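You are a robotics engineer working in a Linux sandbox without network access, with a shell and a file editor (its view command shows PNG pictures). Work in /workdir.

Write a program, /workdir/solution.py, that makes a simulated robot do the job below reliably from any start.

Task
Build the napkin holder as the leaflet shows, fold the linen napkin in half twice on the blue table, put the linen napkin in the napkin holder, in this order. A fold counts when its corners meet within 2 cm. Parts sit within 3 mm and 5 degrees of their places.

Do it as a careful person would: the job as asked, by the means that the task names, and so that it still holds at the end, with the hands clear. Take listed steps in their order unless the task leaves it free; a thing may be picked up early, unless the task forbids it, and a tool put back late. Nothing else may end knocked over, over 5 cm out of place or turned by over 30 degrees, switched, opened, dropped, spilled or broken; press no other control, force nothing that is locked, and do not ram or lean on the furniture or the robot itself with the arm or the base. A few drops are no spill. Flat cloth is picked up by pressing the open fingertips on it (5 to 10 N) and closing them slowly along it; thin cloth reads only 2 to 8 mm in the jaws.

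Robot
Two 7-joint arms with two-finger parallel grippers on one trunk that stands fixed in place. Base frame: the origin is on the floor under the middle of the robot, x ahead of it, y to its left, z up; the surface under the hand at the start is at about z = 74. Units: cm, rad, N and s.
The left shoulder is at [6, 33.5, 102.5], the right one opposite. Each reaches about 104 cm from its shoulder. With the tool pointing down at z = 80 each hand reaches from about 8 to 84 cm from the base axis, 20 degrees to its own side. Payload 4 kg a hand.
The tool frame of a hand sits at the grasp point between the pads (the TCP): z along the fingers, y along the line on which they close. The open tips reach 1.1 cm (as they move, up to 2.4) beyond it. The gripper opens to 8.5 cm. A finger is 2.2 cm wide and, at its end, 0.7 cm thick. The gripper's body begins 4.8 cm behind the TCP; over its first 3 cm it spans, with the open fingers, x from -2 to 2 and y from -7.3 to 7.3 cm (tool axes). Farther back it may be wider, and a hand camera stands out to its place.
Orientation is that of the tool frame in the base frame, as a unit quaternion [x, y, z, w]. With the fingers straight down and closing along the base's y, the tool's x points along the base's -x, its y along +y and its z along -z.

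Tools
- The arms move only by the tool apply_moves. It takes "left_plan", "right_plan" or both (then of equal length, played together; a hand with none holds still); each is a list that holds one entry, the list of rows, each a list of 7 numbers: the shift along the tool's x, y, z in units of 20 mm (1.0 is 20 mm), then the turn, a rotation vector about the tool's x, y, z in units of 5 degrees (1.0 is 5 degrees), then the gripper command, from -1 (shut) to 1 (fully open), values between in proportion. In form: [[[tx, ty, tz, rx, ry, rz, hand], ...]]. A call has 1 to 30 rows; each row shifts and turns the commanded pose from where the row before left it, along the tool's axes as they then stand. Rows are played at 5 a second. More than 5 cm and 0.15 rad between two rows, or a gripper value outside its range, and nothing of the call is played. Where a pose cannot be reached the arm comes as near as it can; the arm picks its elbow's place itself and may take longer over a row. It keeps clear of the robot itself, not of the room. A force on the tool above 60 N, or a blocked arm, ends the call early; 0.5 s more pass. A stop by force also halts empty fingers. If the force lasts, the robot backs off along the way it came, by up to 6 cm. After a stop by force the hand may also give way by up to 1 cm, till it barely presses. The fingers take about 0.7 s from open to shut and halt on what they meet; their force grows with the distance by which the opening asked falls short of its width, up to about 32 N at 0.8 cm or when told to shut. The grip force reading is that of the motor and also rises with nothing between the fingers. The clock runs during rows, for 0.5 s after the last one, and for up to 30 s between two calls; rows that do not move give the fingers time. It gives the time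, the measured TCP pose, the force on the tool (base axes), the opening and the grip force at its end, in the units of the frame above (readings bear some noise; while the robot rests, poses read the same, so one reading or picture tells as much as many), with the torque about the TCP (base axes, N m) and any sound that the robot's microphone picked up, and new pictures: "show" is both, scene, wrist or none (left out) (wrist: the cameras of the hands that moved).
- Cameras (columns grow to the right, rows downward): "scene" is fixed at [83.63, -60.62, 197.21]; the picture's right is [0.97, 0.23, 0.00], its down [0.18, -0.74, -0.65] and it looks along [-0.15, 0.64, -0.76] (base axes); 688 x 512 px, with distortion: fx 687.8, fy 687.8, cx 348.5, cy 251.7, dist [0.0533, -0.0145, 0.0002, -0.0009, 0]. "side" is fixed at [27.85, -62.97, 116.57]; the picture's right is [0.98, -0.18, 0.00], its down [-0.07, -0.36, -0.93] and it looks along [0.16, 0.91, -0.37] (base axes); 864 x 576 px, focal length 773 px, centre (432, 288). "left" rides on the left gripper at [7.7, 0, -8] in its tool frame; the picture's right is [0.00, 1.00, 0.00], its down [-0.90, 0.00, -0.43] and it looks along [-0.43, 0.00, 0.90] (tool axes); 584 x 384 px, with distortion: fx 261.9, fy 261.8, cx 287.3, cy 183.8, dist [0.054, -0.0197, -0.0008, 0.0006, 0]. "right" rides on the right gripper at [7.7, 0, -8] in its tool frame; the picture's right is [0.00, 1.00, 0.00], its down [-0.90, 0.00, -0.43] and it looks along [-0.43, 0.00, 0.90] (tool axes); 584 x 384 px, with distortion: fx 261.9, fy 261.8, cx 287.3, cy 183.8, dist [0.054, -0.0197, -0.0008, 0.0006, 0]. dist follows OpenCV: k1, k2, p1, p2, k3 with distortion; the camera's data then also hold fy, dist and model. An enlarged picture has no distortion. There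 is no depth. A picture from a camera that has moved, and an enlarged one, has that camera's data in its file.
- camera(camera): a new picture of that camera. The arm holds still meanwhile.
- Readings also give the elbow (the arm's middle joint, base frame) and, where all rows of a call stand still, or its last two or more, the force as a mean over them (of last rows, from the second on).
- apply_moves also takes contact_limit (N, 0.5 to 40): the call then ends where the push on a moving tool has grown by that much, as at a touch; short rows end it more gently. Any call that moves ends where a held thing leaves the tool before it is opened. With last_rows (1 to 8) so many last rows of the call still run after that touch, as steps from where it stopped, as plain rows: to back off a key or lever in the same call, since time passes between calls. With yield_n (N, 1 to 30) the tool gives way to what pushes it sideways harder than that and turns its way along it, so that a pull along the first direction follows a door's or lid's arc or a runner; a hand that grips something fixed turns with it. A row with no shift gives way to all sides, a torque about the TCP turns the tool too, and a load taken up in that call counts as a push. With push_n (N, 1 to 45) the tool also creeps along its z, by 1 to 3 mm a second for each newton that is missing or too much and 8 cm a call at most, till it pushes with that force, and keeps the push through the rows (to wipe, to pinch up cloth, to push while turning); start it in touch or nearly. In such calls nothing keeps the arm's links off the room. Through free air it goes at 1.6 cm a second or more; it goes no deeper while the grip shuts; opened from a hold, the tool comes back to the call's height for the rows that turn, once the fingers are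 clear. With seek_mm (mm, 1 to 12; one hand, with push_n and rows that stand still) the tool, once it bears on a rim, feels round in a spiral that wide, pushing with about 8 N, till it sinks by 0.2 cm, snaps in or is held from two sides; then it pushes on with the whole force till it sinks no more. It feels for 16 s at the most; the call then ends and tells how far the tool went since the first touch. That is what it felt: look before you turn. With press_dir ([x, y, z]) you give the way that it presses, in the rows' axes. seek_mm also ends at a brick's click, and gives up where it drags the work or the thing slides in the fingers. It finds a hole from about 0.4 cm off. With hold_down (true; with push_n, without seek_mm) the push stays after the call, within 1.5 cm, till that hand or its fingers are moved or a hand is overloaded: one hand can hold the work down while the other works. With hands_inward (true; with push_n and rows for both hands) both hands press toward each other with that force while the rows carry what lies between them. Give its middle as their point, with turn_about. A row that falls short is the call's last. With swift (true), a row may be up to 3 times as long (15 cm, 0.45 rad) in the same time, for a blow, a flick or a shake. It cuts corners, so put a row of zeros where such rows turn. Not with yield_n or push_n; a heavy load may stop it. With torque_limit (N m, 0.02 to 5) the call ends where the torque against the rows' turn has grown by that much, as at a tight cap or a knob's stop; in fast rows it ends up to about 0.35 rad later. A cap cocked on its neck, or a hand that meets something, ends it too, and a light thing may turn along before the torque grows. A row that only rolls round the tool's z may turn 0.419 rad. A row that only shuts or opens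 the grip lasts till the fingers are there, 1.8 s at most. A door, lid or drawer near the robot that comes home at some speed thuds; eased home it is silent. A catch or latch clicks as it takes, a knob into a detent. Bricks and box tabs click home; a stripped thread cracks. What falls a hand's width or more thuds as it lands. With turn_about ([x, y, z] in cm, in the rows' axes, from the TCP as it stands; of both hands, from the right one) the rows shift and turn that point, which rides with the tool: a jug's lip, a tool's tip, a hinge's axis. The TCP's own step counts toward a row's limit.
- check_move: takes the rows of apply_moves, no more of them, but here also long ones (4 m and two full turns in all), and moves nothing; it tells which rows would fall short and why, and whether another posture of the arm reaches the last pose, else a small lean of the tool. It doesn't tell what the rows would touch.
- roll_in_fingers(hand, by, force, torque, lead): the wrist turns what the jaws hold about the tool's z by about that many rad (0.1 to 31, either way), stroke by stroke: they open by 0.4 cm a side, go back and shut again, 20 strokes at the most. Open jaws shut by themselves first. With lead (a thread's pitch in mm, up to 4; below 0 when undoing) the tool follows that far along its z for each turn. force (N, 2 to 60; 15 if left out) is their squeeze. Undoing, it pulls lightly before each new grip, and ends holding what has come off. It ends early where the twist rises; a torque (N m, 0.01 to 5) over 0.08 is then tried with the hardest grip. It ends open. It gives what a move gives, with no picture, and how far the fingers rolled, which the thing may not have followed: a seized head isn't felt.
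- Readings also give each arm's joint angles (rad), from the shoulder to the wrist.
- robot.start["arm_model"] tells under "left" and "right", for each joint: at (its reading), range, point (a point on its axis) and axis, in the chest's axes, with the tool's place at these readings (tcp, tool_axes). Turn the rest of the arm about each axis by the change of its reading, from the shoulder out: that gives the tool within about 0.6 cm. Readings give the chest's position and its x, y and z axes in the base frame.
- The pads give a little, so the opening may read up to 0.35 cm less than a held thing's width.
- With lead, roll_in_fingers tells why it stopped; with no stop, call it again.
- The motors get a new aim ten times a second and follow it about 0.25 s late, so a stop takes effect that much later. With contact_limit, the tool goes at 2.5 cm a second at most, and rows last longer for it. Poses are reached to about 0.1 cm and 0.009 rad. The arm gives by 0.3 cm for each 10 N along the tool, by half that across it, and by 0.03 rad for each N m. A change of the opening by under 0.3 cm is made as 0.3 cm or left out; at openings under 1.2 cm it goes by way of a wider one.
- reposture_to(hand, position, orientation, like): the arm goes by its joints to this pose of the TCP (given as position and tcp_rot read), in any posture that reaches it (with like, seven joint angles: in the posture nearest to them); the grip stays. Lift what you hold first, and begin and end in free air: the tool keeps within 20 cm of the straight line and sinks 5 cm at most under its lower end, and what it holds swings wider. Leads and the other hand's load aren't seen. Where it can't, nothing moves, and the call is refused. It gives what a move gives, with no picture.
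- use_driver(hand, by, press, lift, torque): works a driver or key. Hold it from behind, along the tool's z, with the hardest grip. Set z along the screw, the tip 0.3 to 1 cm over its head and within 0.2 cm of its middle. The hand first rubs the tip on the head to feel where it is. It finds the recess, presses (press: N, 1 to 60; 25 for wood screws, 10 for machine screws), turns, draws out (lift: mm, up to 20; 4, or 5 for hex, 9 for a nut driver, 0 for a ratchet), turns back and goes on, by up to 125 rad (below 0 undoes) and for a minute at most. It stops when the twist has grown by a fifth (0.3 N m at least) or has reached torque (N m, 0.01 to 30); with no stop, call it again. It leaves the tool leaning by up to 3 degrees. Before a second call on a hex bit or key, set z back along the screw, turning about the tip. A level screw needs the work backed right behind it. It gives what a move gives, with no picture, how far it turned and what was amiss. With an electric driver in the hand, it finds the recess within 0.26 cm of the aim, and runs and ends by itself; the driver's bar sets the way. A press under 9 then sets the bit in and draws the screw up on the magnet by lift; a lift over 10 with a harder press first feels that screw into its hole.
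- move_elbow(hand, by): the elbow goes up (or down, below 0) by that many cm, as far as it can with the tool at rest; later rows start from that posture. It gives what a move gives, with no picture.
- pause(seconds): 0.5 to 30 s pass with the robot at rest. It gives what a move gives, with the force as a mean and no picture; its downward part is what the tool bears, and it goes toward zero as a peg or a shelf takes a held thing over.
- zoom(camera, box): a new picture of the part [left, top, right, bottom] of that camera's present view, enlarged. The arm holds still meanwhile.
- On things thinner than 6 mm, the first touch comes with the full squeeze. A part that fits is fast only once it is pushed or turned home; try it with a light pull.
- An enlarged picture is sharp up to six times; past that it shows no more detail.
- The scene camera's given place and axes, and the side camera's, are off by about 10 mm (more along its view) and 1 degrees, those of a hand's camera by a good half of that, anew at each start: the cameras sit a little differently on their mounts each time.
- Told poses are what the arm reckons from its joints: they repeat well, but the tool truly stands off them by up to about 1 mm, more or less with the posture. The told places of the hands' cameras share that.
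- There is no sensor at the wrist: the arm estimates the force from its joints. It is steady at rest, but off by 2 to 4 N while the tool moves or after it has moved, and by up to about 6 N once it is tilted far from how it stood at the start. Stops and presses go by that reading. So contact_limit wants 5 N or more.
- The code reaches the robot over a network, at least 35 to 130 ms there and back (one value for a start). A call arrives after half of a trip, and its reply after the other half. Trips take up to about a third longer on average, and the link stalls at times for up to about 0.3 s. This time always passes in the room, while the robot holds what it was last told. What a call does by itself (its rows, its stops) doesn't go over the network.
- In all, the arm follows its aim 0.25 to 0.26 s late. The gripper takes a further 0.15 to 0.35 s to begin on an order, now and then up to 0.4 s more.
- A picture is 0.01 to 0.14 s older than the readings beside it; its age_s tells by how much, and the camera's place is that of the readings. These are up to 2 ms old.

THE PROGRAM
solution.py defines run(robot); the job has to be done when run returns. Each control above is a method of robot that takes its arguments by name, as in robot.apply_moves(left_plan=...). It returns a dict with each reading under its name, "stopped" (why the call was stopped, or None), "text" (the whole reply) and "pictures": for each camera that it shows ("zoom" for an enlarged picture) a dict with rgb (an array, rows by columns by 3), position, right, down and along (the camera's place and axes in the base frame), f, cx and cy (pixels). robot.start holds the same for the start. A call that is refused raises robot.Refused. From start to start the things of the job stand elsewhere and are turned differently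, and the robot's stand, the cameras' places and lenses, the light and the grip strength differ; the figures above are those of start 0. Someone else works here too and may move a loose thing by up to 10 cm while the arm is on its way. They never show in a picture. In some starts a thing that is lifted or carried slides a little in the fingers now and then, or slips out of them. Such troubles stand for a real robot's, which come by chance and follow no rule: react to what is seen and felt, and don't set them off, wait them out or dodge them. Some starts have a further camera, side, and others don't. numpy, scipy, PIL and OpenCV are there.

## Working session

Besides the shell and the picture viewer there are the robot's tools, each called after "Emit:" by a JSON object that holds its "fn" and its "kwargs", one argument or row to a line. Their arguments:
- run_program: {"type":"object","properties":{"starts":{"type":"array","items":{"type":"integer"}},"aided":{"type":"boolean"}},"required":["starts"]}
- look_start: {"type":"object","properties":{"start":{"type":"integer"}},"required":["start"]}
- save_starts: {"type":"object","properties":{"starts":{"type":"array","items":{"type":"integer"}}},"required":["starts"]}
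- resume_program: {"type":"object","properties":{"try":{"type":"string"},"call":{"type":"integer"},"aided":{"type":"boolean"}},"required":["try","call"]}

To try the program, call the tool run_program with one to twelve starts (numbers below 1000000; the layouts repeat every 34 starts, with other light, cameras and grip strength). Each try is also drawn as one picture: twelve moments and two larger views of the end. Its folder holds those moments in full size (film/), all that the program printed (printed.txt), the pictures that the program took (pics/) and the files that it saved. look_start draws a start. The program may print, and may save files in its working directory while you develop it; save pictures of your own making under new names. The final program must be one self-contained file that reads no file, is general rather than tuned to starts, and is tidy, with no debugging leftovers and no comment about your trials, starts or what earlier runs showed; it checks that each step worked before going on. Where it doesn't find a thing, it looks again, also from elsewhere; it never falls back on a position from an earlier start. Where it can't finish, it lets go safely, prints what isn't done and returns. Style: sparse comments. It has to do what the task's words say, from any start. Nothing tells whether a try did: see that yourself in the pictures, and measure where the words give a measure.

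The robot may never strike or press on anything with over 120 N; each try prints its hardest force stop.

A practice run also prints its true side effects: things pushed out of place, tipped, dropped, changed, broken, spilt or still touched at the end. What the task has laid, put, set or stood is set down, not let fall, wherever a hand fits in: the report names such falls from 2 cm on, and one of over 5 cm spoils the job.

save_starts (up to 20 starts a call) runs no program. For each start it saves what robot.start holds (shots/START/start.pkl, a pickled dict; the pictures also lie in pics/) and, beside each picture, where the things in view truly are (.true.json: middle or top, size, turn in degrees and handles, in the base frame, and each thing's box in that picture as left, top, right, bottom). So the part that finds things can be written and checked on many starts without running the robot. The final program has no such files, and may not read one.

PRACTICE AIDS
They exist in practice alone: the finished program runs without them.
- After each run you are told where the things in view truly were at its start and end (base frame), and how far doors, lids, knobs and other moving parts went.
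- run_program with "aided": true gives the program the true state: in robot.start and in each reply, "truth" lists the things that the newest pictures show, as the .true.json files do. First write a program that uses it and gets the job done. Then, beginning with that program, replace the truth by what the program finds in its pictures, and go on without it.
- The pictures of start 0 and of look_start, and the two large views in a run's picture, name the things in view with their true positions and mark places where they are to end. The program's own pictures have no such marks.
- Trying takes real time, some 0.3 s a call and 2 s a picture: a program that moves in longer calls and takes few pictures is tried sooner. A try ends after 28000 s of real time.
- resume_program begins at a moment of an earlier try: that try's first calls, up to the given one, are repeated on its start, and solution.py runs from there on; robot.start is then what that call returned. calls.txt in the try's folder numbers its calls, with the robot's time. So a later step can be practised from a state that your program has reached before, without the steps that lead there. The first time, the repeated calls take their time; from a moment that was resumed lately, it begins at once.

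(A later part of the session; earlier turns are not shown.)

```bash
cd /workdir && ls && wc -l src/*.py && cat src/fold.py
```

```text
__pycache__
crop.py
drops.py
exp.py
exp_047.py
exp_cycle.py
exp_tuft.py
explib.py
fold_047.py
fold_old.py
keep.py
last.py
lib.py
log.txt
mk.sh
mock.py
mont.py
pics
res.py
rooms.pkl
runs
seen.py
shots
solution.py
spairs.py
src
start0
states.pkl
sumry.py
t1.py
t10.py
t2.py
t3.py
t4.py
t5.py
t6.py
t7.py
t8.py
t9.py
tl.py
undef.py
v
  199 src/base.py
  319 src/build.py
  121 src/cloth.py
   89 src/dbg.py
  450 src/fold.py
  224 src/parts.py
  106 src/vision.py
 1508 total


class Mishap(Exception):
    """A step with the napkin did not work; the work goes on from a fresh look."""


class Folder:
    """Spreads the napkin, folds it twice and lays it in the holder, with both hands."""

    def __init__(self, rig, room, base, parts):
        self.rig, self.left, self.right = rig, rig.left, rig.right
        self.hands = (rig.left, rig.right)
        self.room, self.base, self.solids = room, base, [base] + parts
        self.near, self.span, self.misses = room.near - 0.5, SIDE - 2.6, 0
        self.holds = {}
        self.grid = grid = Grid((self.near - 2, -22), (self.near + 56, 104), 0.15)
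        self.table = (room.grid.value(room.top, grid.xy) > 0.5) & ~grid.fill(base.footprint(), 0.5)
        self.lane = self.find_lane()
        self.outside = max(self.near - 7, 21)
        self.track = max(self.lane + 1, min(self.lane + 6, 30))
        self.where = np.array([self.near + 19, 76.0])
        self.parked = at(base.centre[:2] - (5, 5), 100), down(-2.2)

    def clearance(self, pose, width=0.0, leaflet=True):
        points = hand_points(*pose, width, dense=True)
        return min([self.room.leaflet_gap(points).min()] * leaflet + [s.gap(points).min() for s in self.solids])

    def find_lane(self):
        """The least y of the napkin's right hem that the leaning right hand allows."""
        for y in np.arange(self.base.footprint()[:, 1].max() + 3, 44, 0.5):
            poses = [self.drawn(y + 1)[self.right], self.hold((self.near + 3, y + 2), 0, 1.6, 0.3)[self.right],
                     pinch_pose(self.right, np.array([self.near + 20, y + 1, TABLE]), -QUARTER, 3.8, 0.3)]
            if min(self.clearance(pose, 3.8, False) for pose in poses) > 0.9:
                break
        return float(y)

    def hold(self, start, angle, height, back=0.0, splay=(0.0, 0.3)):
        """Both hands on a line from the right fingertips at start; back swings the tips against the way of laying."""
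        u = heading(angle)
        return {self.left: tip_pose(self.left, at(start + u * self.span, TABLE + height), angle - math.pi, perp(u) * back - u * splay[0]),
                self.right: tip_pose(self.right, at(start, TABLE + height), angle - math.pi, perp(u) * back + u * splay[1])}

    def drawn(self, y):
        """Both hands far out and low over the table, at the end of a draw."""
        start = np.array([self.near + 33.3, y])
        return {**self.hold(start, QUARTER, 2.2, -0.2), self.right: tip_pose(self.right, at(start, TABLE + 2.2), self.right.bearing(start) - math.pi + 0.15)}

    def across(self, y, path, back=0.0):
        """Stations for both hands, side by side, from pairs of the distance from the near edge and the height."""
        return [self.hold(np.array([max(self.near + d, self.outside), y]), QUARTER, height, back) for d, height in path]

    def carry(self, stations, step=3.0):
        arms = list(stations[0])
        stopped = self.rig.move({arm: [s[arm] for s in stations] for arm in arms}, step)
        if stopped or min(arm.opening for arm in arms) < 0.05 or max(dist(arm.p, stations[-1][arm][0]) for arm in arms) > 3:
            raise Mishap("the napkin was not carried as planned")

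    def take_up_line(self, slack=0.0):
        """Notes the distance between the pinches; gives the line that they lie on."""
        start, end = tip_of(self.right)[:2], tip_of(self.left)[:2]
        self.span = dist(start, end) - slack
        return start, angle_of(end - start)

    def see(self, height=42, spread=8.0, park=True):
        """The outline of the napkin, looked for around where it should be."""
        left, right, grid = self.left, self.right, self.grid
        lowest, seen = np.ones(grid.xy.shape[:2], np.float32), np.zeros(grid.xy.shape[:2], bool)
        spots = [self.where + Y * s for s in sorted({-spread, spread}, key=lambda s: abs(self.where[1] + s - left.p[1]))]
        spares = [np.array([self.near + 20, y]) for y in (self.lane + 10, self.lane + 35, 88)]
        left.width = 8.5
        for k in range(7):
            goals = {left: [raised(left, 86), overhead(left, spots.pop(0), height)]}
            if park and k == 0:
                goals[right] = [raised(right, 88), self.parked]
            self.rig.move(goals)
            view = left.look()
            layer, ok = grid.seen(view, yellow(view), TABLE + 0.15)
            lowest, seen = np.where(ok, np.minimum(lowest, layer), lowest), seen | ok
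            if spots:
                continue
            mask = largest(grid.grown(grid.grown((lowest > 0) & seen & self.table, -0.6), 0.6))
            mask = grid.grown(mask, 0.6) & (lowest > 0) & seen & self.table
            beyond = grid.grown(mask, 0.6) & self.table & ~seen
            if mask.sum() * grid.cell ** 2 < 60:
                if not spares:
                    break
                spots = [spares.pop(0)]
            elif beyond.sum() > 20 and k < 5 and park:
                spots = [np.median(grid.xy[beyond], 0)]
            else:
                outline = Outline(grid, mask, seen & self.table)
                self.where = outline.centre
                dbg('seen', self, outline)
                return outline
        raise Trouble("the napkin was not found on the table")

    def gather(self, poses, width, drift):
        """Presses the open fingertips on the cloth and closes them slowly; the hands drift meanwhile."""
        rig, n = self.rig, math.ceil(width / 0.9)
        rig.move({a: [(p + UP * 0.6, R), (p + UP * 0.3, R)] for a, (p, R) in poses.items()}, step=0.7)
        rig.play({a: [(a.p, a.R, width)] * 5 for a in poses}, push_n=8)
        shares = np.clip(np.arange(n + 4) / n, 0, 1)
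        widths = width * (1 - shares)
        # The tips reach farther as they close, so the hand backs off in step.
        backs = [0.8 * (tip_reach(w) - tip_reach(width)) for w in widths]
        rig.play({a: [(a.p + drift * t - a.R[:, 2] * b, a.R, w) for t, b, w in zip(shares, backs, widths[1:])] for a in poses}, push_n=8)

    def pinch(self, poses, width, drift=np.zeros(3)):
        rig = self.rig
        for arm in poses:
            arm.width = width
        rig.move({a: [raised(a, 86), within(a, at(p, 86.5), R), (p + UP * 2.5, R)] for a, (p, R) in poses.items()})
        if max(dist(a.p, p + UP * 2.5) for a, (p, R) in poses.items()) > 0.8:
            raise Mishap("the hands did not reach the napkin")
        self.gather(poses, width, drift)
        dbg('pinched', self, poses)
        if min(a.opening for a in poses) < 0.05:
            raise Mishap("a pinch came up empty")

    def test_grip(self, arms):
        self.carry([{a: within(a, a.p + UP * 3, a.R) for a in arms}], 1.5)

    def let_go(self, arms, width=4.0):
        self.rig.play({a: [(a.p, a.R, w) for w in (width / 2, width, width, width)] for a in arms})
        self.rig.move({a: [(a.p - a.R[:, 2] * 6, None), within(a, a.p - a.R[:, 2] * 8 + UP * 8 - at(X, 0) * 6, a.R)] for a in arms}, step=3)

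    def lowest_corner(self, plumb):
        """The lowest point of the hanging napkin, from two places of the right hand's camera."""
        right, lines = self.right, []
        way = heading(right.bearing(plumb))
        right.width = 8.5
        for side in (5, -5):
            right.go(at(plumb - way * 15 + perp(way) * side, 96), down(angle_of(way) - math.pi, way * 1.15))
            self.rig.call("pause", seconds=1.0)
            view = right.look()
            cloth = np.argwhere(cv2.morphologyEx(((yellow(view) > 0) & (view.free > 0)).astype(np.uint8), cv2.MORPH_OPEN, np.ones((3, 3))))
            ground = view.ground(cloth[:, ::-1], TABLE)
            over_table = self.grid.value(self.grid.grown(self.table, -2.0) & (self.grid.xy[..., 0] < self.room.foot[0] - 3), ground) > 0.5
            mask = np.zeros(view.free.shape, bool)
            mask[tuple(cloth[over_table].T)] = True
            if mask.sum() < 300:
                return None
            rays = view.rays(np.argwhere(largest(mask))[:, ::-1])
            rays /= np.linalg.norm(rays, axis=1, keepdims=True)
            lines.append((view.pos, unit(rays[np.argsort(rays[:, 2] / (rays[:, :2] @ way))[:8]].mean(0))))
        across = [np.eye(3) - np.outer(d, d) for _, d in lines]
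        tip = np.linalg.solve(sum(across), sum(m @ p for m, (p, _) in zip(across, lines)))
        dbg('lowest', self, tip, np.linalg.norm(across[0] @ (tip - lines[0][0])))
        return tip if np.linalg.norm(across[0] @ (tip - lines[0][0])) < 1.2 and dist(tip[:2], plumb) < 13 else None

    def inset(self):
        """How far inside a hem to pinch: both fingertips on the cloth, and deeper after a miss."""
        return 2.2 + 0.6 * (self.misses % 3)

    def hang(self, outline, plumb):
        """Lifts the napkin by a hem near a corner."""
        left = self.left
        options = []
        for score, k in outline.corners() or [(0, int(np.argmax(outline.seen)))]:
            for sense in (1, -1):
                run = outline.straight(k, sense)[0]
                j = (k + sense * int(np.clip(run - 1.5, 6.5, 8.5) / Outline.STEP)) % len(outline.points)
                spot = at(outline.points[j] + outline.inward(j) * self.inset(), TABLE)
                for yaw in angle_of(outline.inward(j)) + np.array([QUARTER, -QUARTER]):
                    pose = pinch_pose(left, spot, yaw, 3.4)
                    if outline.seen[j] and self.clearance(pose, 3.4) > 0.8 and left.stretch(*pose) < 0:
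                        options.append((score + 0.3 * min(run, 11) + 0.5 * min(left.wrist_room(*pose), 2), yaw, pose))
        if not options:
            raise Trouble("the napkin lies out of reach")
        _, yaw, pose = sorted(options, key=lambda o: -o[0])[2 * self.misses % len(options)]
        self.pinch({left: pose}, 3.4)
        self.test_grip([left])
        self.carry([{left: tip_pose(left, at(tip_of(left), 88), yaw)}, {left: tip_pose(left, at((tip_of(left)[:2] + plumb) / 2, 112), -QUARTER)},
                    {left: tip_pose(left, at(plumb, 122), -QUARTER)}], 3.5)

    def catch_corner(self, plumb):
        """Takes the lowest corner of the hanging napkin with the right hand."""
        left, right = self.left, self.right
        for z in (133, 125, 117, 130, 121, 109):
            self.carry([{left: tip_pose(left, at(plumb, z), -QUARTER)}])
            tip = self.lowest_corner(plumb)
            if tip is None:
                continue
            if tip[2] < 86:
                self.carry([{left: tip_pose(left, tip_of(left) + UP * (86 - tip[2]), -QUARTER)}], 1.5)
                tip = at(tip, 86)
            way = heading(right.bearing(tip))
            R = down(angle_of(way) - math.pi, way * 1.35)
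            p = tip + UP * 2.0 - R[:, 2] * 0.4
            right.via([(p - R[:, 2] * 7, R), (p, R)], step=2)
            right.grip(0, rows=4)
            right.grip(0)
            dbg('got', self)
            if right.opening > 0.05:
                self.span = 0.97 * dist(tip_of(left), tip + UP * 2.0)
                return
            right.go(p - R[:, 2] * 8, width=8.5)
        raise Mishap("the napkin's lowest corner was not caught")

    def tauten(self, reach=SIDE - 2.5):
        """Moves the left hand outward until the hem between the hands pulls."""
        if self.span < reach - 1.5:
            pulled = self.left.go(self.left.p + at(Y, 0) * (reach - self.span), step=0.4, contact_limit=7)
            self.take_up_line(1.2 if pulled else 0)
            dbg('taut', self, bool(pulled), round(self.span, 1), self.left.force)

    def draw(self, y):
        """Draws the hanging napkin over the table's near edge, so that it lies out behind the hands."""
        self.carry(self.across(y, ((5, 39), (-7, 38), (-7, 19), (5, 11))), 3.4)
        self.carry(self.across(y, ((23, 9),)) + [self.drawn(y)], 2.4)
        self.where = np.array([self.near + 19, y + SIDE / 2 - 1])

    def corner_pinch(self, arm, corner, along, inward):
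        return pinch_pose(arm, at(corner + along * 1.3 + inward * self.inset(), TABLE), angle_of(inward) - QUARTER, 3.4)

    def shake_out(self, outline):
        """Gets two neighbouring corners of a crumpled napkin into the hands, and draws it out."""
        left, right = self.left, self.right
        plumb = np.array([self.near + 12, 53.0])
        self.hang(outline, plumb)
        self.catch_corner(plumb)
        self.draw(self.track + 2)
        self.let_go([left], 3.5)
        self.where = np.array([self.near + 12, self.track + 24])
        outline, held = self.see(40, 0, park=False), tip_of(right)[:2]
        # The first corner along the outline has no cloth lying on its hem.
        first, poses = np.argmin(np.linalg.norm(outline.points - held, axis=1)), []
        for k in sorted((k for _, k in outline.corners()), key=lambda k: (first - k) % len(outline.points)):
            corner, along = outline.points[k], outline.straight(k, 1)[1]
            p, R = self.corner_pinch(left, corner, along, perp(along))
            if 23 < dist(corner, held) < 38 and corner[0] < held[0] - 9 and corner[1] > held[1] + 6:
                poses += [(p, R)] * bool(min(apart((p + UP * z, R), (right.p, right.R)) for z in (0, 10)) > 3)
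        ends = self.near_ends(outline)
        if not poses or ends and dist(*outline.points[ends]) > 30 and outline.points[ends, 0].max() < held[0] - 9:
            return self.let_go([right])
        self.pinch({left: poses[0]}, 3.4)
        self.test_grip([left])
        start, angle = self.take_up_line()
        self.carry([{arm: within(arm, at(arm.p, 88), arm.R) for arm in self.hands},
                    self.hold(np.array([self.near + 19, self.track]), (angle + QUARTER) / 2, 26)] + self.across(self.track, ((10, 36),)))
        self.tauten()
        self.draw(self.track)
        self.let_go(self.hands)

    def near_ends(self, outline):
        """The two near corners of the outline, if both hands can take them."""
        ends = [outline.farthest(-X - 0.8 * Y), outline.farthest(-X + 0.8 * Y)]
        right, left = outline.points[ends]
        if 15 < dist(right, left) < 44 and left[1] - right[1] > 12:
            poses = self.end_pinches(outline, ends)
            dbg('ends', self, right, left, outline.seen[ends], [(round(self.clearance(pose, 3.4), 1), round(-pose[1][2, 2], 2)) for pose in poses.values()])
            if apart(*poses.values()) > 1 and all(self.clearance(pose, 3.4) > 0.3 and -pose[1][2, 2] > 0.6 for pose in poses.values()):
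                return ends
        return None

    def end_pinches(self, outline, ends):
        u, poses = unit(np.diff(outline.points[ends], axis=0)[0]), {}
        for arm, k in zip((self.right, self.left), ends):
            inward = unit(unit(outline.along(k, 3) - outline.points[k]) + unit(outline.along(k, -3) - outline.points[k]) + outline.inward(k))
            spot = outline.points[k] + inward * 1.8 - perp(u) * (self.inset() - 1.2)
            poses[arm] = pinch_pose(arm, at(spot, TABLE), QUARTER + np.clip(angle_of(u) - QUARTER, -0.5, 0.5) - math.pi, 3.4)
        return poses

    def draw_again(self, outline, ends):
        self.pinch(self.end_pinches(outline, ends), 3.4)
        self.test_grip(self.hands)
        start, angle = self.take_up_line()
        self.carry([self.hold(start + X * 2, angle, 12)] + self.across(self.track, ((10, 34),)))
        self.tauten()
        self.draw(self.track)
        self.let_go(self.hands)

    def middles(self, outline, ends):
        """The middles of the side hems, if all lies flat but for the far hem, which a draw leaves turned over."""
        hems = [outline.along(k, sense * np.arange(0, 22, Outline.STEP)) for k, sense in zip(ends, (1, -1))]
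        right, left = [hem[np.argmin(np.abs(np.linalg.norm(hem - hem[0], axis=1) - SIDE / 2 + 0.1))] for hem in hems]
        straight = min(outline.straight(k, sense, 0.7)[0] for k, sense in zip(ends, (1, -1)))
        skew = dist(hems[0][0], left) - dist(hems[1][0], right)
        widths = np.array([dist(right, left), dist(*outline.points[ends])])
        dbg('middles', self, round(straight, 1), round(skew, 2), widths, round(outline.area / SIDE ** 2, 3), right, left)
        if straight > 25 and abs(skew) < 1.6 and np.abs(widths - SIDE + 0.2).max() < 0.8 and abs(angle_of(left - right) - QUARTER) < 0.25:
            return right, left
        return None

    def release(self, ahead, steps):
        """Opens the fingers while they move on, so that the tuft falls forward."""
        self.rig.play({a: [(*within(a, a.p + at(ahead * d, 0), a.R), w) for d, w in steps] for a in self.hands})
        self.rig.move({a: [within(a, a.p + at(ahead * 0.8, z), a.R) for z in (3, 12)] for a in self.hands}, step=2)

    def fold_once(self, right, left):
        u = unit(left - right)
        yaw = angle_of(u) - math.pi
        self.pinch({self.right: pinch_pose(self.right, at(right + u * 1.0, TABLE), yaw, 3.8, 0.15),
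                    self.left: pinch_pose(self.left, at(left - u * 1.1, TABLE), yaw, 3.8)}, 3.8)
        self.test_grip(self.hands)
        start, angle = self.take_up_line(-0.1)
        depth = min(self.room.leaflet_gap(at((self.near, self.lane + dy), TABLE)) for dy in (0, 18)) / 0.81
        end = np.array([self.near + 2 + np.clip((depth - SIDE) / 2, 1, 2.5), self.lane + 2])
        run, splay = min(27, math.sqrt(100 ** 2 - (end[0] - 6) ** 2) - 33.5 - end[1]), (-0.2, 0.3)
        self.carry([self.hold(start, angle, 8), self.hold(start, angle, 20)])
        # The table's edge combs the far hem open.
        self.carry(self.across(self.track, ((-7, 20), (-7, 10), (2, 8), (18, 8)), 0.3))
        dbg('combed', self)
        self.carry(self.across(self.track, ((19, 22),)) + [self.hold(end + [5, 10], 0.8, 23, 0.1), self.hold(end + Y * run, 0, 22, 0.3, splay)], 2.8)
        dbg('hung', self)
        # A shallow touchdown keeps the hems from turning under.
        self.carry([self.hold(end + Y * d, 0, h, 0.3, splay) for d, h in ((run, 21), (run - 0.5, 17.4), (13, 13.6), (7, 7), (0, 1.6))], 2)
        self.release(-Y, ((0, 0.5), (0, 1.0), (0.2, 1.4), (0.5, 1.8), (0.8, 2), (1, 2)))
        self.where = end + (self.span / 2, 7)

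    def draw_to_edge(self, outline):
        """Pinches the folded napkin's near right corner, and slides its near end out over the table's edge."""
        left, right = self.left, self.right
        middle, n, _, _ = outline.frame(X)
        u, yaw = perp(n), angle_of(n)
        end = outline.hem(middle, -n, 6) + n * 0.4
        fold, hem = outline.hem(end + n * 2.2, -u, 1.0), outline.hem(end + n * 5.4, u, 2.5)
        self.pinch({right: pinch_pose(right, at(fold + u * 0.9, TABLE), yaw, 3.6)}, 3.6, at(u * 1.8, 0))
        p, R = pinch_pose(left, at(hem - u * 3.7, TABLE), yaw - math.pi, 4)
        left.width = 4
        self.rig.move({left: [(p + UP * 8, R), (p + UP * 2, R)], right: [(right.p + UP * 0.6, None)] * 2})
        left.go(p + UP * 0.3, step=0.7)
        left.push(6, rows=5)
        shift = X * (self.near - OVERHANG - (hem - n * 5.4)[0])
        self.carry([{right: (right.p + at(shift, 0), None), left: (left.p + at(shift, 0), None)}], 1.0)
        left.go(left.p + UP * 3)
        self.where = middle + shift + u * 3

    def take_end(self, outline, length):
        """Takes the near end of the folded napkin in both hands; gives its near and its far left corner."""
        left, spare = self.left, (outline.frame(X)[2] - length) / 2
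        self.draw_to_edge(outline)
        outline = self.see(36, 0, park=False)
        a, b = (outline.hem(np.array([self.near + d, outline.centre[1]]), Y, 2.0) - Y * 0.25 for d in (3, length - OVERHANG - 4))
        n = unit(b - a)
        far = outline.hem(b - perp(n) * 3.5, n, 2.5) + perp(n) * 3.5 - n * spare
        corner = np.array([far[0] - n[0] * (length - 0.1), a[1]])
        dbg('corner', self, corner, far)
        if abs(self.near - corner[0] - OVERHANG) > 1.2:
            raise Mishap("the napkin does not hang over the edge as planned")
        # One finger comes up under the overhang, so that all layers lie flat between the pads.
        grip, steep, flat = np.array([min(corner[0] + 1, self.near - 2.4), corner[1] - 2.1]), down(-math.pi, -Y * 0.9), down(-math.pi, -Y * 1.25)
        left.width = 6.5
        left.via([jaw_pose(at(grip + Y * 5, TABLE + z), steep, 6.5) for z in (8, 2)])
        if left.via([jaw_pose(at(grip + Y * d, TABLE - 3.8), steep, 6.5) for d in (5, 0.3)], step=1.0, contact_limit=12):
            raise Mishap("the hand did not get under the napkin's corner")
        left.via([jaw_pose(at(grip + Y * 0.2, TABLE - 1), steep, 6.5), jaw_pose(at(grip, TABLE + 1.2), flat, 6.5)], step=1.0, spin=0.08)
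        widths = np.clip(np.arange(6.5, -2.5, -0.82), 0, None)
        self.rig.play({left: [(*jaw_pose(at(grip, TABLE + 1.2), flat, w), ahead) for w, ahead in zip(widths, widths[1:])]})
        self.holds = {left: (grip[0] - corner[0], 2.2), self.right: (2.2, corner[1] - tip_of(self.right)[1] + 0.2)}
        dbg('took', self)
        return corner, far

    def turned(self, corner, yaw, share, leans):
        """Both hands with the held end's left corner at this point, that share of the way through turning it over."""
        n, roll = heading(yaw), math.pi * share
        tips = {a: corner + at(n * math.cos(roll), -math.sin(roll)) * deep - at(perp(n) * side, 0) for a, (deep, side) in self.holds.items()}
        return {self.left: tip_pose(self.left, tips[self.left], yaw - math.pi + 0.98 * roll, -perp(n) * leans[0]),
                self.right: tip_pose(self.right, tips[self.right], yaw - roll, perp(n) * leans[1])}

    def slip_out(self, u, ways):
        """Lifts the upper fingers, then draws the lower ones out sideways and up."""
        steps = ((0.7, 0), (1.4, 0.7), (2, 1.4), (2, 2), (2, 2))
        self.rig.play({a: [(*jaw_pose(tip_of(a), a.R, w), behind) for w, behind in steps] for a in self.hands})
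        self.rig.move({a: [within(a, a.p + at(u * d + perp(u) * back, z), a.R) for d, z, back in (way, (way[0] * 1.4, 9, 3))]
                       for a, way in zip(self.hands, ways)}, step=1.2)

    def fold_twice(self, outline):
        corner, far = self.take_end(outline, SIDE)
        n = unit(far - corner)
        # The low end of the path draws the upper half taut.
        path = ((0.14, 6, 0.25), (0.4, 11, 0.55), (0.6, 9, 0.8), (0.8, 4.5, 0.93), (1, 1.1, 1))
        self.carry([self.turned(at(corner + (far - n * 0.4 - corner) * t, TABLE + h), angle_of(n), share, (1.2 - 0.25 * t, 0.3)) for t, h, share in path], 2.0)
        dbg('took', self)
        self.slip_out(perp(n), ((3.5, 0.1, 0), (-3, 1.5, 0)))
        self.where = far - (n + perp(n)) * SIDE / 4

    def lay_in(self, outline):
        """Takes the folded napkin by its last fold and trails it over the holder's side onto the base."""
        corner, _ = self.take_end(outline, SIDE / 2)
        yaw = wrap(self.base.yaw, QUARTER)
        n = heading(yaw)
        side = self.base.centre[:2] + perp(n) * SIDE / 4
        out = max(-21, self.outside - side[0])
        self.carry([self.turned(at(corner + X * d, TABLE + h), 0, share, (1.1, 0.3)) for d, h, share in ((3, 8, 0.25), (8, 25, 0.5))], 2.5)
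        dbg('took', self)
        path = ((out, 25, 0.5, 0.9), (out, 13, 0.55, 0.9), (-10, 10, 0.75, 0.8), (0, 7.5, 0.9, 0.6), (9.2, 3.1, 1, 0.45))
        self.carry([self.turned(at(side + n * d, TABLE + h), yaw, share, (lean, 0.3)) for d, h, share, lean in path], 2.5)
        dbg('took', self)
        self.slip_out(perp(n), ((1.8, 2, 0), (-1.8, 2, 0)))

    def put_down(self):
        """Lays whatever the hands hold on the table, and lets go."""
        rig, arms = self.rig, [a for a in self.hands if 0.05 < a.opening < 1.4]
        if any(tip_of(a)[2] > TABLE + 5 or tip_of(a)[0] < self.near for a in arms):
            if len(arms) == 1:
                idle = self.right if arms == [self.left] else self.left
                idle.go(*within(idle, idle.p - idle.R[:, 2] * 3 + UP * 4, idle.R), width=4)
                idle.via([raised(idle, 90), self.parked if idle is self.right else tip_pose(idle, (self.near + 14, 82, 100), -QUARTER)])
            self.span = min(dist(tip_of(self.left), tip_of(self.right)), 44)
            rig.move({a: [within(a, a.p + at(X, 1) * max(self.near + 8 - a.p[0], 0), a.R)] for a in arms}, 3)
            for d, height in ((12, 48 if len(arms) == 1 else 38), (15, 22), (22, 3)):
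                start = at((self.near + d, self.track + (8 if arms == [self.right] else 22)), TABLE + height)
                poses = self.across(self.track, ((d, height),))[0] if len(arms) == 2 else {arms[0]: tip_pose(arms[0], start, -2.0)}
                rig.move({a: [poses[a]] for a in arms}, 3)
            self.where = np.array([self.near + 16, self.track + 16])
        elif arms:
            rig.move({a: [(a.p + UP * min(0, TABLE + 1.8 - tip_of(a)[2]), None)] for a in arms}, 1.5)
        self.let_go([a for a in self.hands if a in arms or tip_of(a)[2] < TABLE + 12] or [self.left])

    def fold_and_stow(self, middles):
        dbg('flat', self)
        self.fold_once(*middles)
        outline = self.see(40, 0)
        _, _, length, width = outline.frame(X)
        if abs(length - SIDE - 0.6) > 1.5 or abs(width - SIDE / 2 - 0.3) > 1.5:
            raise Mishap("the first fold is not even")
        self.fold_twice(outline)
        outline = self.see(36, 0)
        _, _, length, width = outline.frame(X)
        if max(length, width) > SIDE / 2 + 2.5:
            raise Mishap("the second fold is not even")
        self.lay_in(outline)

    def work(self):
        areas = []
        while dbg('go_on', self):
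            try:
                outline = self.see()
                area = outline.area / SIDE ** 2
                ends = self.near_ends(outline) if area > 0.42 else None
                middles = ends and area > 0.87 and self.middles(outline, ends)
                if middles:
                    areas = []
                    return self.fold_and_stow(middles)
                stuck = areas and area < areas[-1] + 0.03 and (area < 0.87 or len(areas) > 3)
                dbg('round', self, int(bool(ends and not stuck)))
                if ends and not stuck:
                    self.draw_again(outline, ends)
                    areas.append(area)
                else:
                    self.shake_out(outline)
                    areas = []
                self.misses = 0
            except Mishap as mishap:
                print("Starting over:", mishap)
                dbg('mishap', self, mishap)
                self.misses += 1
                self.put_down()
        raise Trouble("the napkin could not be folded")
```

```bash
cd /workdir && cat src/base.py && cat src/dbg.py && cat exp.py && cat res.py && cat mk.sh
```

```text
import math
import time

import cv2
import numpy as np
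from scipy import ndimage, optimize
from scipy.spatial.transform import Rotation as Rot

UP = np.array([0.0, 0.0, 1.0])
QUARTER = math.pi / 2


class Trouble(Exception):
    pass


def unit(v):
    v = np.asarray(v, float)
    return v / (np.linalg.norm(v) + 1e-12)


def dist(a, b):
    return float(np.linalg.norm(np.asarray(a, float) - np.asarray(b, float)))


def wrap(a, period=2 * math.pi):
    return (a + period / 2) % period - period / 2


def heading(a):
    return np.array([math.cos(a), math.sin(a)])


def angle_of(v):
    return math.atan2(v[1], v[0])


def perp(v):
    return np.array([-v[1], v[0]])


def spun(v, a):
    return np.asarray(v) * math.cos(a) + perp(v) * math.sin(a)


def at(xy, z):
    return np.array([xy[0], xy[1], z], float)


def turn(axis, a):
    return Rot.from_rotvec(unit(axis) * a).as_matrix()


def rotvec(R):
    return Rot.from_matrix(R).as_rotvec()


def down(yaw, tilt=(0.0, 0.0)):
    """Fingers down with the camera looking along yaw; tilt (rad, level vector) swings the tips that way."""
    return Rot.from_rotvec([tilt[1], -tilt[0], 0]).as_matrix() @ turn(UP, yaw) @ np.diag([-1.0, 1.0, -1.0])


def split(R):
    """The yaw and tilt of tool axes."""
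    tilt = unit(R[:2, 2]) * math.acos(np.clip(-R[2, 2], -1, 1))
    return angle_of(-(down(0, tilt) @ np.diag([-1.0, 1.0, -1.0])).T @ R[:, 0]), tilt


def tip_reach(width):
    """How far the fingertips stand beyond the TCP at this opening."""
    return math.sqrt(5.715 ** 2 - (width / 2 - 0.49) ** 2) - 3.25


class Leg:
    def __init__(self, p, shift, yaw, change, tilt, bend, level):
        self.p, self.shift, self.yaw, self.change, self.tilt, self.bend, self.level = p, shift, yaw, change, tilt, bend, level
        self.length, self.angle = np.linalg.norm(shift), abs(change) + np.linalg.norm(bend)

    def pose(self, t):
        lean = self.tilt + self.bend * t
        if self.level:
            lean = (1 - t) * spun(self.tilt, self.change * t) + t * spun(self.tilt + self.bend, self.change * (t - 1))
        return self.p + self.shift * t, down(self.yaw + self.change * t, lean)


class Arm:
    def __init__(self, rig, name):
        self.rig, self.name = rig, name
        self.width = 8.5
        self.shoulder = np.array([6.0, 33.5 if name == "left" else -33.5, 102.5])
        self.roll_sign = -1 if name == "left" else 1
        self.fix = np.zeros(6)

    def read(self, key):
        return self.rig.last[f"{self.name}_{key}"]

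    p = property(lambda self: np.array(self.read("position"), float))
    R = property(lambda self: Rot.from_quat(self.read("tcp_rot")).as_matrix())
    q = property(lambda self: np.array(self.read("joint angles"), float))
    force = property(lambda self: np.array(self.read("ft_force"), float))
    opening = property(lambda self: float(self.read("gripper_width")))

    def rows(self, poses):
        p, R, out = self.p, self.R, []
        for pn, Rn, w in poses:
            out.append([*map(float, R.T @ (pn - p) / 2), *map(float, rotvec(R.T @ Rn) / math.radians(5)),
                        float(np.clip(w / 4.25 - 1, -1, 1))])
            p, R = pn, Rn
        return out

    def bearing(self, p):
        return angle_of(np.asarray(p)[:2] - self.shoulder[:2])

    def wrist_room(self, p, R):
        """How far the wrist's roll stays from its stop, which lies where the camera faces the shoulder."""
        return abs(wrap(split(R)[0] - self.bearing(p)))

    def stretch(self, p, R):
        """How far the wrist would stand beyond its reach."""
        return dist(p - 31 * R[:, 2], self.shoulder) - 71

    def bend(self, p, R):
        """How far the wrist would be bent, with the elbow up."""
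        d = p - 31 * R[:, 2] - self.shoulder
        length = np.linalg.norm(d)
        rise = math.asin(d[2] / length) - math.acos(np.clip((length ** 2 - 782) / (62.9 * length), -1, 1))
        return math.acos(at(unit(d[:2]) * math.cos(rise), math.sin(rise)) @ R[:, 2])

    def look(self):
        return View(self.rig.call("camera", camera=self.name)["pictures"][self.name], self.fix, self.opening)

    def unwound(self, p, R):
        return self.bearing(p) + (split(R)[0] - self.bearing(p)) % (2 * math.pi) - 2 * math.pi

    def legs(self, goals, level=False):
        """Straight legs through the goals, rolling the way the wrist can; level keeps a held thing level."""
        p, R, out = self.p, self.R, []
        yaw, tilt = split(R)
        mid = self.bearing(p) - math.pi + self.q[6] * self.roll_sign
        yaw = mid + wrap(yaw - mid)
        for pn, Rn in goals:
            pn, Rn = (p if pn is None else np.asarray(pn, float)), (R if Rn is None else Rn)
            change, bend = self.unwound(pn, Rn) - yaw, split(Rn)[1] - tilt
            if abs(wrap(change)) < 0.05 and dist(p, pn) < 12:
                change = wrap(change)
            out.append(Leg(p, pn - p, yaw, change, tilt, bend, level))
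            p, R, yaw, tilt = pn, Rn, yaw + change, tilt + bend
        return out

    def go(self, p=None, R=None, width=None, step=4.5, spin=0.14, **kw):
        if width is not None:
            self.width = width
        return self.via([(p, R)], step, spin, **kw)

    def via(self, goals, step=4.5, spin=0.14, level=False, **kw):
        return self.rig.move({self: goals}, step, spin, level, **kw)

    def push(self, force, rows=4, **kw):
        return self.rig.play({self: [(self.p, self.R, self.width)] * rows}, push_n=force, press_dir=[*map(float, -self.R[2])], **kw)

    def grip(self, width, rows=1, **kw):
        widths = np.linspace(self.width, width, rows + 1)[1:]
        return self.rig.play({self: [(self.p, self.R, w) for w in widths]}, **kw)


class Rig:
    def __init__(self, robot):
        self.robot = robot
        self.last = dict(robot.start)
        self.left, self.right = Arm(self, "left"), Arm(self, "right")

    def call(self, name, **kw):
        reply = getattr(self.robot, name)(**kw)
        self.last.update(reply)
        return reply

    def move(self, goals, step=4.5, spin=0.14, level=False, **kw):
        """Moves one or both hands through their goals, in step with each other."""
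        paths = {arm: [] for arm in goals}
        for k, legs in enumerate(zip(*(arm.legs(g, level) for arm, g in goals.items()))):
            if k == 0 or any(leg.length > 0.2 or leg.angle > 0.002 for leg in legs):
                n = max(1, math.ceil(max(max(leg.length / step, leg.angle / spin) for leg in legs)))
                for arm, leg in zip(goals, legs):
                    paths[arm] += [(*leg.pose(t), arm.width) for t in np.arange(1, n + 1) / n]
        return self.play(paths, **kw)

    def play(self, paths, **kw):
        """Plays pose lists for one or both arms; gives the reason for a stop, if any."""
        n = max(map(len, paths.values()))
        paths = {a: ps + [ps[-1]] * (n - len(ps)) for a, ps in paths.items()}
        size = math.ceil(n / math.ceil(n / 30))
        for k in range(0, n, size):
            plans = {f"{a.name}_plan": [a.rows(ps[k:k + size])] for a, ps in paths.items()}
            reply = self.call("apply_moves", **plans, **kw)
            for a, ps in paths.items():
                a.width = ps[k:k + size][-1][2]
            if reply["stopped"]:
                return reply["stopped"]
        return None

import pickle, traceback
ORDER = []
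T0 = time.time()
NAP = False
LOG = open('log.txt', 'w')
VIEWS = []
np.set_printoptions(precision=2, suppress=True, linewidth=200)
def log(*a):
    print(*a, file=LOG, flush=True)
def truth(rig, name):
    return [t for t in rig.last.get('truth', []) if t['name'] == name and 'centre' in t]
def nap(rig):
    t = truth(rig, 'linen napkin')
    return t[0] if t else None
def st(rig, tag, arms='L'):
    o = f"[{rig.last['t']:.0f}s c{rig.calls} v{len(VIEWS)-1}] {tag}"
    for a in (rig.left, rig.right):
        if a.name[0].upper() in arms:
            o += f" {a.name[0].upper()} p={a.p} F={a.force} w={a.opening} gf={a.read('grip_force')}"
    n = nap(rig)
    if n and NAP: o += f" nap={n['own_corners']} open={n['lies_open']} top={n['top_z']}"
    log(o)
Rig.calls = 0
_call = Rig.call
def call(self, name, **kw):
    r = _call(self, name, **kw); self.calls += 1
    if 'short' in r['text'] or 'reach' in r['text']: log('   TEXT', ' | '.join(l for l in r['text'].split('\n') if 'short' in l or 'reach' in l)[:300], self.left.q, self.right.q, self.left.p, self.right.p, [x.name+':'+str(x.lineno) for x in traceback.extract_stack()[-6:-2]])
    if r.get('stopped') and ('force on the tool changed' not in r['stopped'] or 'contact_limit' not in kw): log('   STOP', r['stopped'][:200])
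    if 'seek_mm' in kw: log('   SEEK', r['text'][:260].replace('\n', ' '))
    return r
Rig.call = call
_look = Arm.look
def look(self):
    v = _look(self); pic = dict(self.rig.last['pictures'][self.name]); pic['rgb'] = None
    VIEWS.append(dict(arm=self.name, pic=pic, opening=self.opening, p=self.p, R=self.R, fix=self.fix, truth=self.rig.last.get('truth'), call=self.rig.calls))
    cv2.imwrite(f'v{len(VIEWS)-1:03d}.png', v.rgb[..., ::-1])
    pickle.dump(VIEWS, open('views.pkl', 'wb'))
    return v
Arm.look = look
def err(rig, box):
    name, per = {21.2: ('side slat', 180), 2.0: ('corner post', 90), 27.8: ('napkin holder', 90)}[box.size[0]]
    T = truth(rig, name)
    if not T: return f'at {box.centre}'
    t = min(T, key=lambda t: dist(t['centre'], box.centre))
    return f"err {box.centre - t['centre']} {wrap(math.degrees(box.yaw) - t['yaw'], per):.0f} tilt {t['tilt']}/{math.degrees(math.acos(min(1,abs(box.axes[2,2])))):.1f}"
def dbg(tag, self, *a):
    rig = self.rig
    if tag == 'go_on': return rig.last['t'] < LIMIT
    if tag == 'sweep':
        SWEEPS.append(SWEEPS.pop(0)); st(rig, f'sweep {SWEEPS[-1]}', ''); return SWEEPS[-1]
    if tag == 'cal': st(rig, f'cal {a[0]:.2f} {a[1][:, :3].ravel()} {err(rig, self.base)}', '')
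    elif tag == 'parts': st(rig, 'parts ' + ' '.join(f'{b.size[0]}{b.centre}' for b in self.loose), '')
    elif tag in ('base', 'part'): st(rig, f'{tag} {a[1]:.2f} {err(rig, a[0])}', '')
    elif tag == 'grasp':
        h = self.held_box(); VIEWS[-1]['held'] = (self.held.size, self.held.centre, self.held.axes)
        st(rig, f'{tag} {a[1]:.2f} {err(rig, a[0])} moved {a[0].centre - h.centre} {np.degrees(rotvec(h.axes.T @ a[0].axes))}', '')
    elif tag == 'hover': st(rig, f'hover {self.held_box().centre - a[0].centre} lean {np.linalg.norm(split(self.arm.R)[1]):.2f}')
    elif tag == 'seek': st(rig, f'seek {self.held_box().centre - a[0].centre}')
    elif tag == 'press': st(rig, f'press {a[1]:.2f}')
    elif tag == 'lifted': st(rig, tag)
    elif tag == 'seen':
        o = a[0]; M, n, l, w = o.frame(X); VIEWS[-1]['outline'] = o.points; pickle.dump(VIEWS, open('views.pkl', 'wb'))
        st(rig, f'seen area {o.area / SIDE ** 2:.3f} M {M} a {angle_of(n):.2f} size {l:.2f} {w:.2f} hidden {np.sum(~o.seen)} {K(rig)}', '')
    elif tag == 'pinched': st(rig, 'pinched ' + ' '.join(f'{arm.name[0]} {tip_of(arm)} lean {np.linalg.norm(split(R)[1]):.2f} F {arm.force[2]} w {arm.opening}' for arm, (p, R) in a[0].items()), '')
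    elif tag in ('hung', 'in', 'end', 'got', 'combed'):
        if rig.last.get('truth') is not None: rig.left.look(); rig.right.look() if tag not in ('hung', 'combed') else 0
        st(rig, f'{tag} w {rig.left.opening} {rig.right.opening} {K(rig)}' + (f' tip {tip_of(rig.right)}' if tag == 'got' else ''), '')
    elif tag == 'took':
        if rig.last.get('truth') is not None: rig.left.look()
        n = nap(rig); k = np.array(n['own_corners'])[ORDER] if n and ORDER else None
        st(rig, f"took w {rig.left.opening} {rig.right.opening} tips {tip_of(rig.left)} {tip_of(rig.right)} K {str(k.tolist()).replace(' ','') if k is not None else ''} top {n and n['top_z']}", '')
    elif tag == 'flat':
        n = nap(rig)
        if n:
            k = np.array(n['own_corners'])[:, :2]; ORDER[:] = [int(np.argmax(k @ w)) for w in ((-1, -1), (1, -1), (1, 1), (-1, 1))]
    elif tag == 'mishap': ORDER[:] = []; st(rig, f'mishap {a[0]} w {rig.left.opening} {rig.right.opening}', '')
    elif tag == 'lowest': st(rig, f'lowest {a[0]} {a[1]:.2f} {K(rig)}', '')
    else: st(rig, tag + ' ' + ' '.join(map(str, a)), '')
def K(rig):
    n = nap(rig)
    if not n: return ''
    k = np.array(n['own_corners']); d = sorted(dist(k[i], k[j]) for i in range(4) for j in range(i))
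    if ORDER:
        k = k[ORDER]
        if d[-1] > 20: return f"F1 near {(k[0] - k[1]).round(1)} far {(k[3] - k[2]).round(1)} z {k[:, 2]}"
        c = (k - k.mean(0)).round(1)
        return f"F2 max {d[-1]:.1f} x {c[:, 0]} y {c[:, 1]} z {k[:, 2]} top {n['top_z']}"
    return f"K {str(k.tolist()).replace(' ','')} pairs {d[0]:.1f} {d[1]:.1f} max {d[-1]:.1f} top {n['top_z']}"

def run(robot):
    rig,b,f=restore(robot,'047_start0'); left,right=rig.left,rig.right
    ORDER[:]=[0,1,2,3]
    f.where=np.array([f.near+19,f.lane+9]); o=f.see(40,0)
    f.fold_twice(o); o=f.see(34,0); f.lay_in(o)
    left.width=8.5; rig.move({right:[(right.p+UP*5,None),((26,-34,108),down(-2.5))],left:[(left.p+UP*5,None),overhead(left,f.base.centre[:2],32)]}); snap(f,'end'); log(K(rig))

def restore(robot, name):
    s=pickle.load(open('/workdir/states.pkl','rb'))[name]
    rig=Rig(robot); rig.left.fix,rig.right.fix=s['fix']['left'],s['fix']['right']
    room=Room.__new__(Room); room.__dict__.update(s['room']); room.grid=Grid((14, -22), (96, 112), 0.3)
    b=Builder(rig); b.room=room; b.base=Box(BASE,s['base']['centre'],turn(UP,math.radians(s['base']['yaw']))); b.filled=GROOVES+HOLES
    for a in (rig.left,rig.right): a.width=a.opening if a.opening>1.4 else 0
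    return rig,b,Folder(rig,room,b.base,b.seated())
def snap(f,tag,cams='L'):
    rig=f.rig
    for c in cams:
        if c in 'LR': (rig.left if c=='L' else rig.right).look()
        else: rig.call('camera',camera={'S':'scene','D':'side'}[c])
    n=nap(rig); k=np.array(n['own_corners'])[ORDER] if n and ORDER else None
    st(rig,f"{tag} w {rig.left.opening} {rig.right.opening} tips {tip_of(rig.left)} {tip_of(rig.right)} j7 {rig.left.q[6]:.2f} {rig.right.q[6]:.2f} K {str(k.tolist()).replace(' ','') if k is not None else ''} top {n and n['top_z']}",'')
def order(rig):
    k=np.array(nap(rig)['own_corners']); near=np.argsort(k[:,0]); a,b=near[:2]
    for c,d in ((near[2],near[3]),(near[3],near[2])):
        if abs(a-d) in (1,3) and abs(b-c) in (1,3): ORDER[:]=[a,b,c,d]
cat src/base.py src/vision.py src/parts.py src/build.py src/dbg.py "$@" > solution.py; python3 -m py_compile solution.py
```

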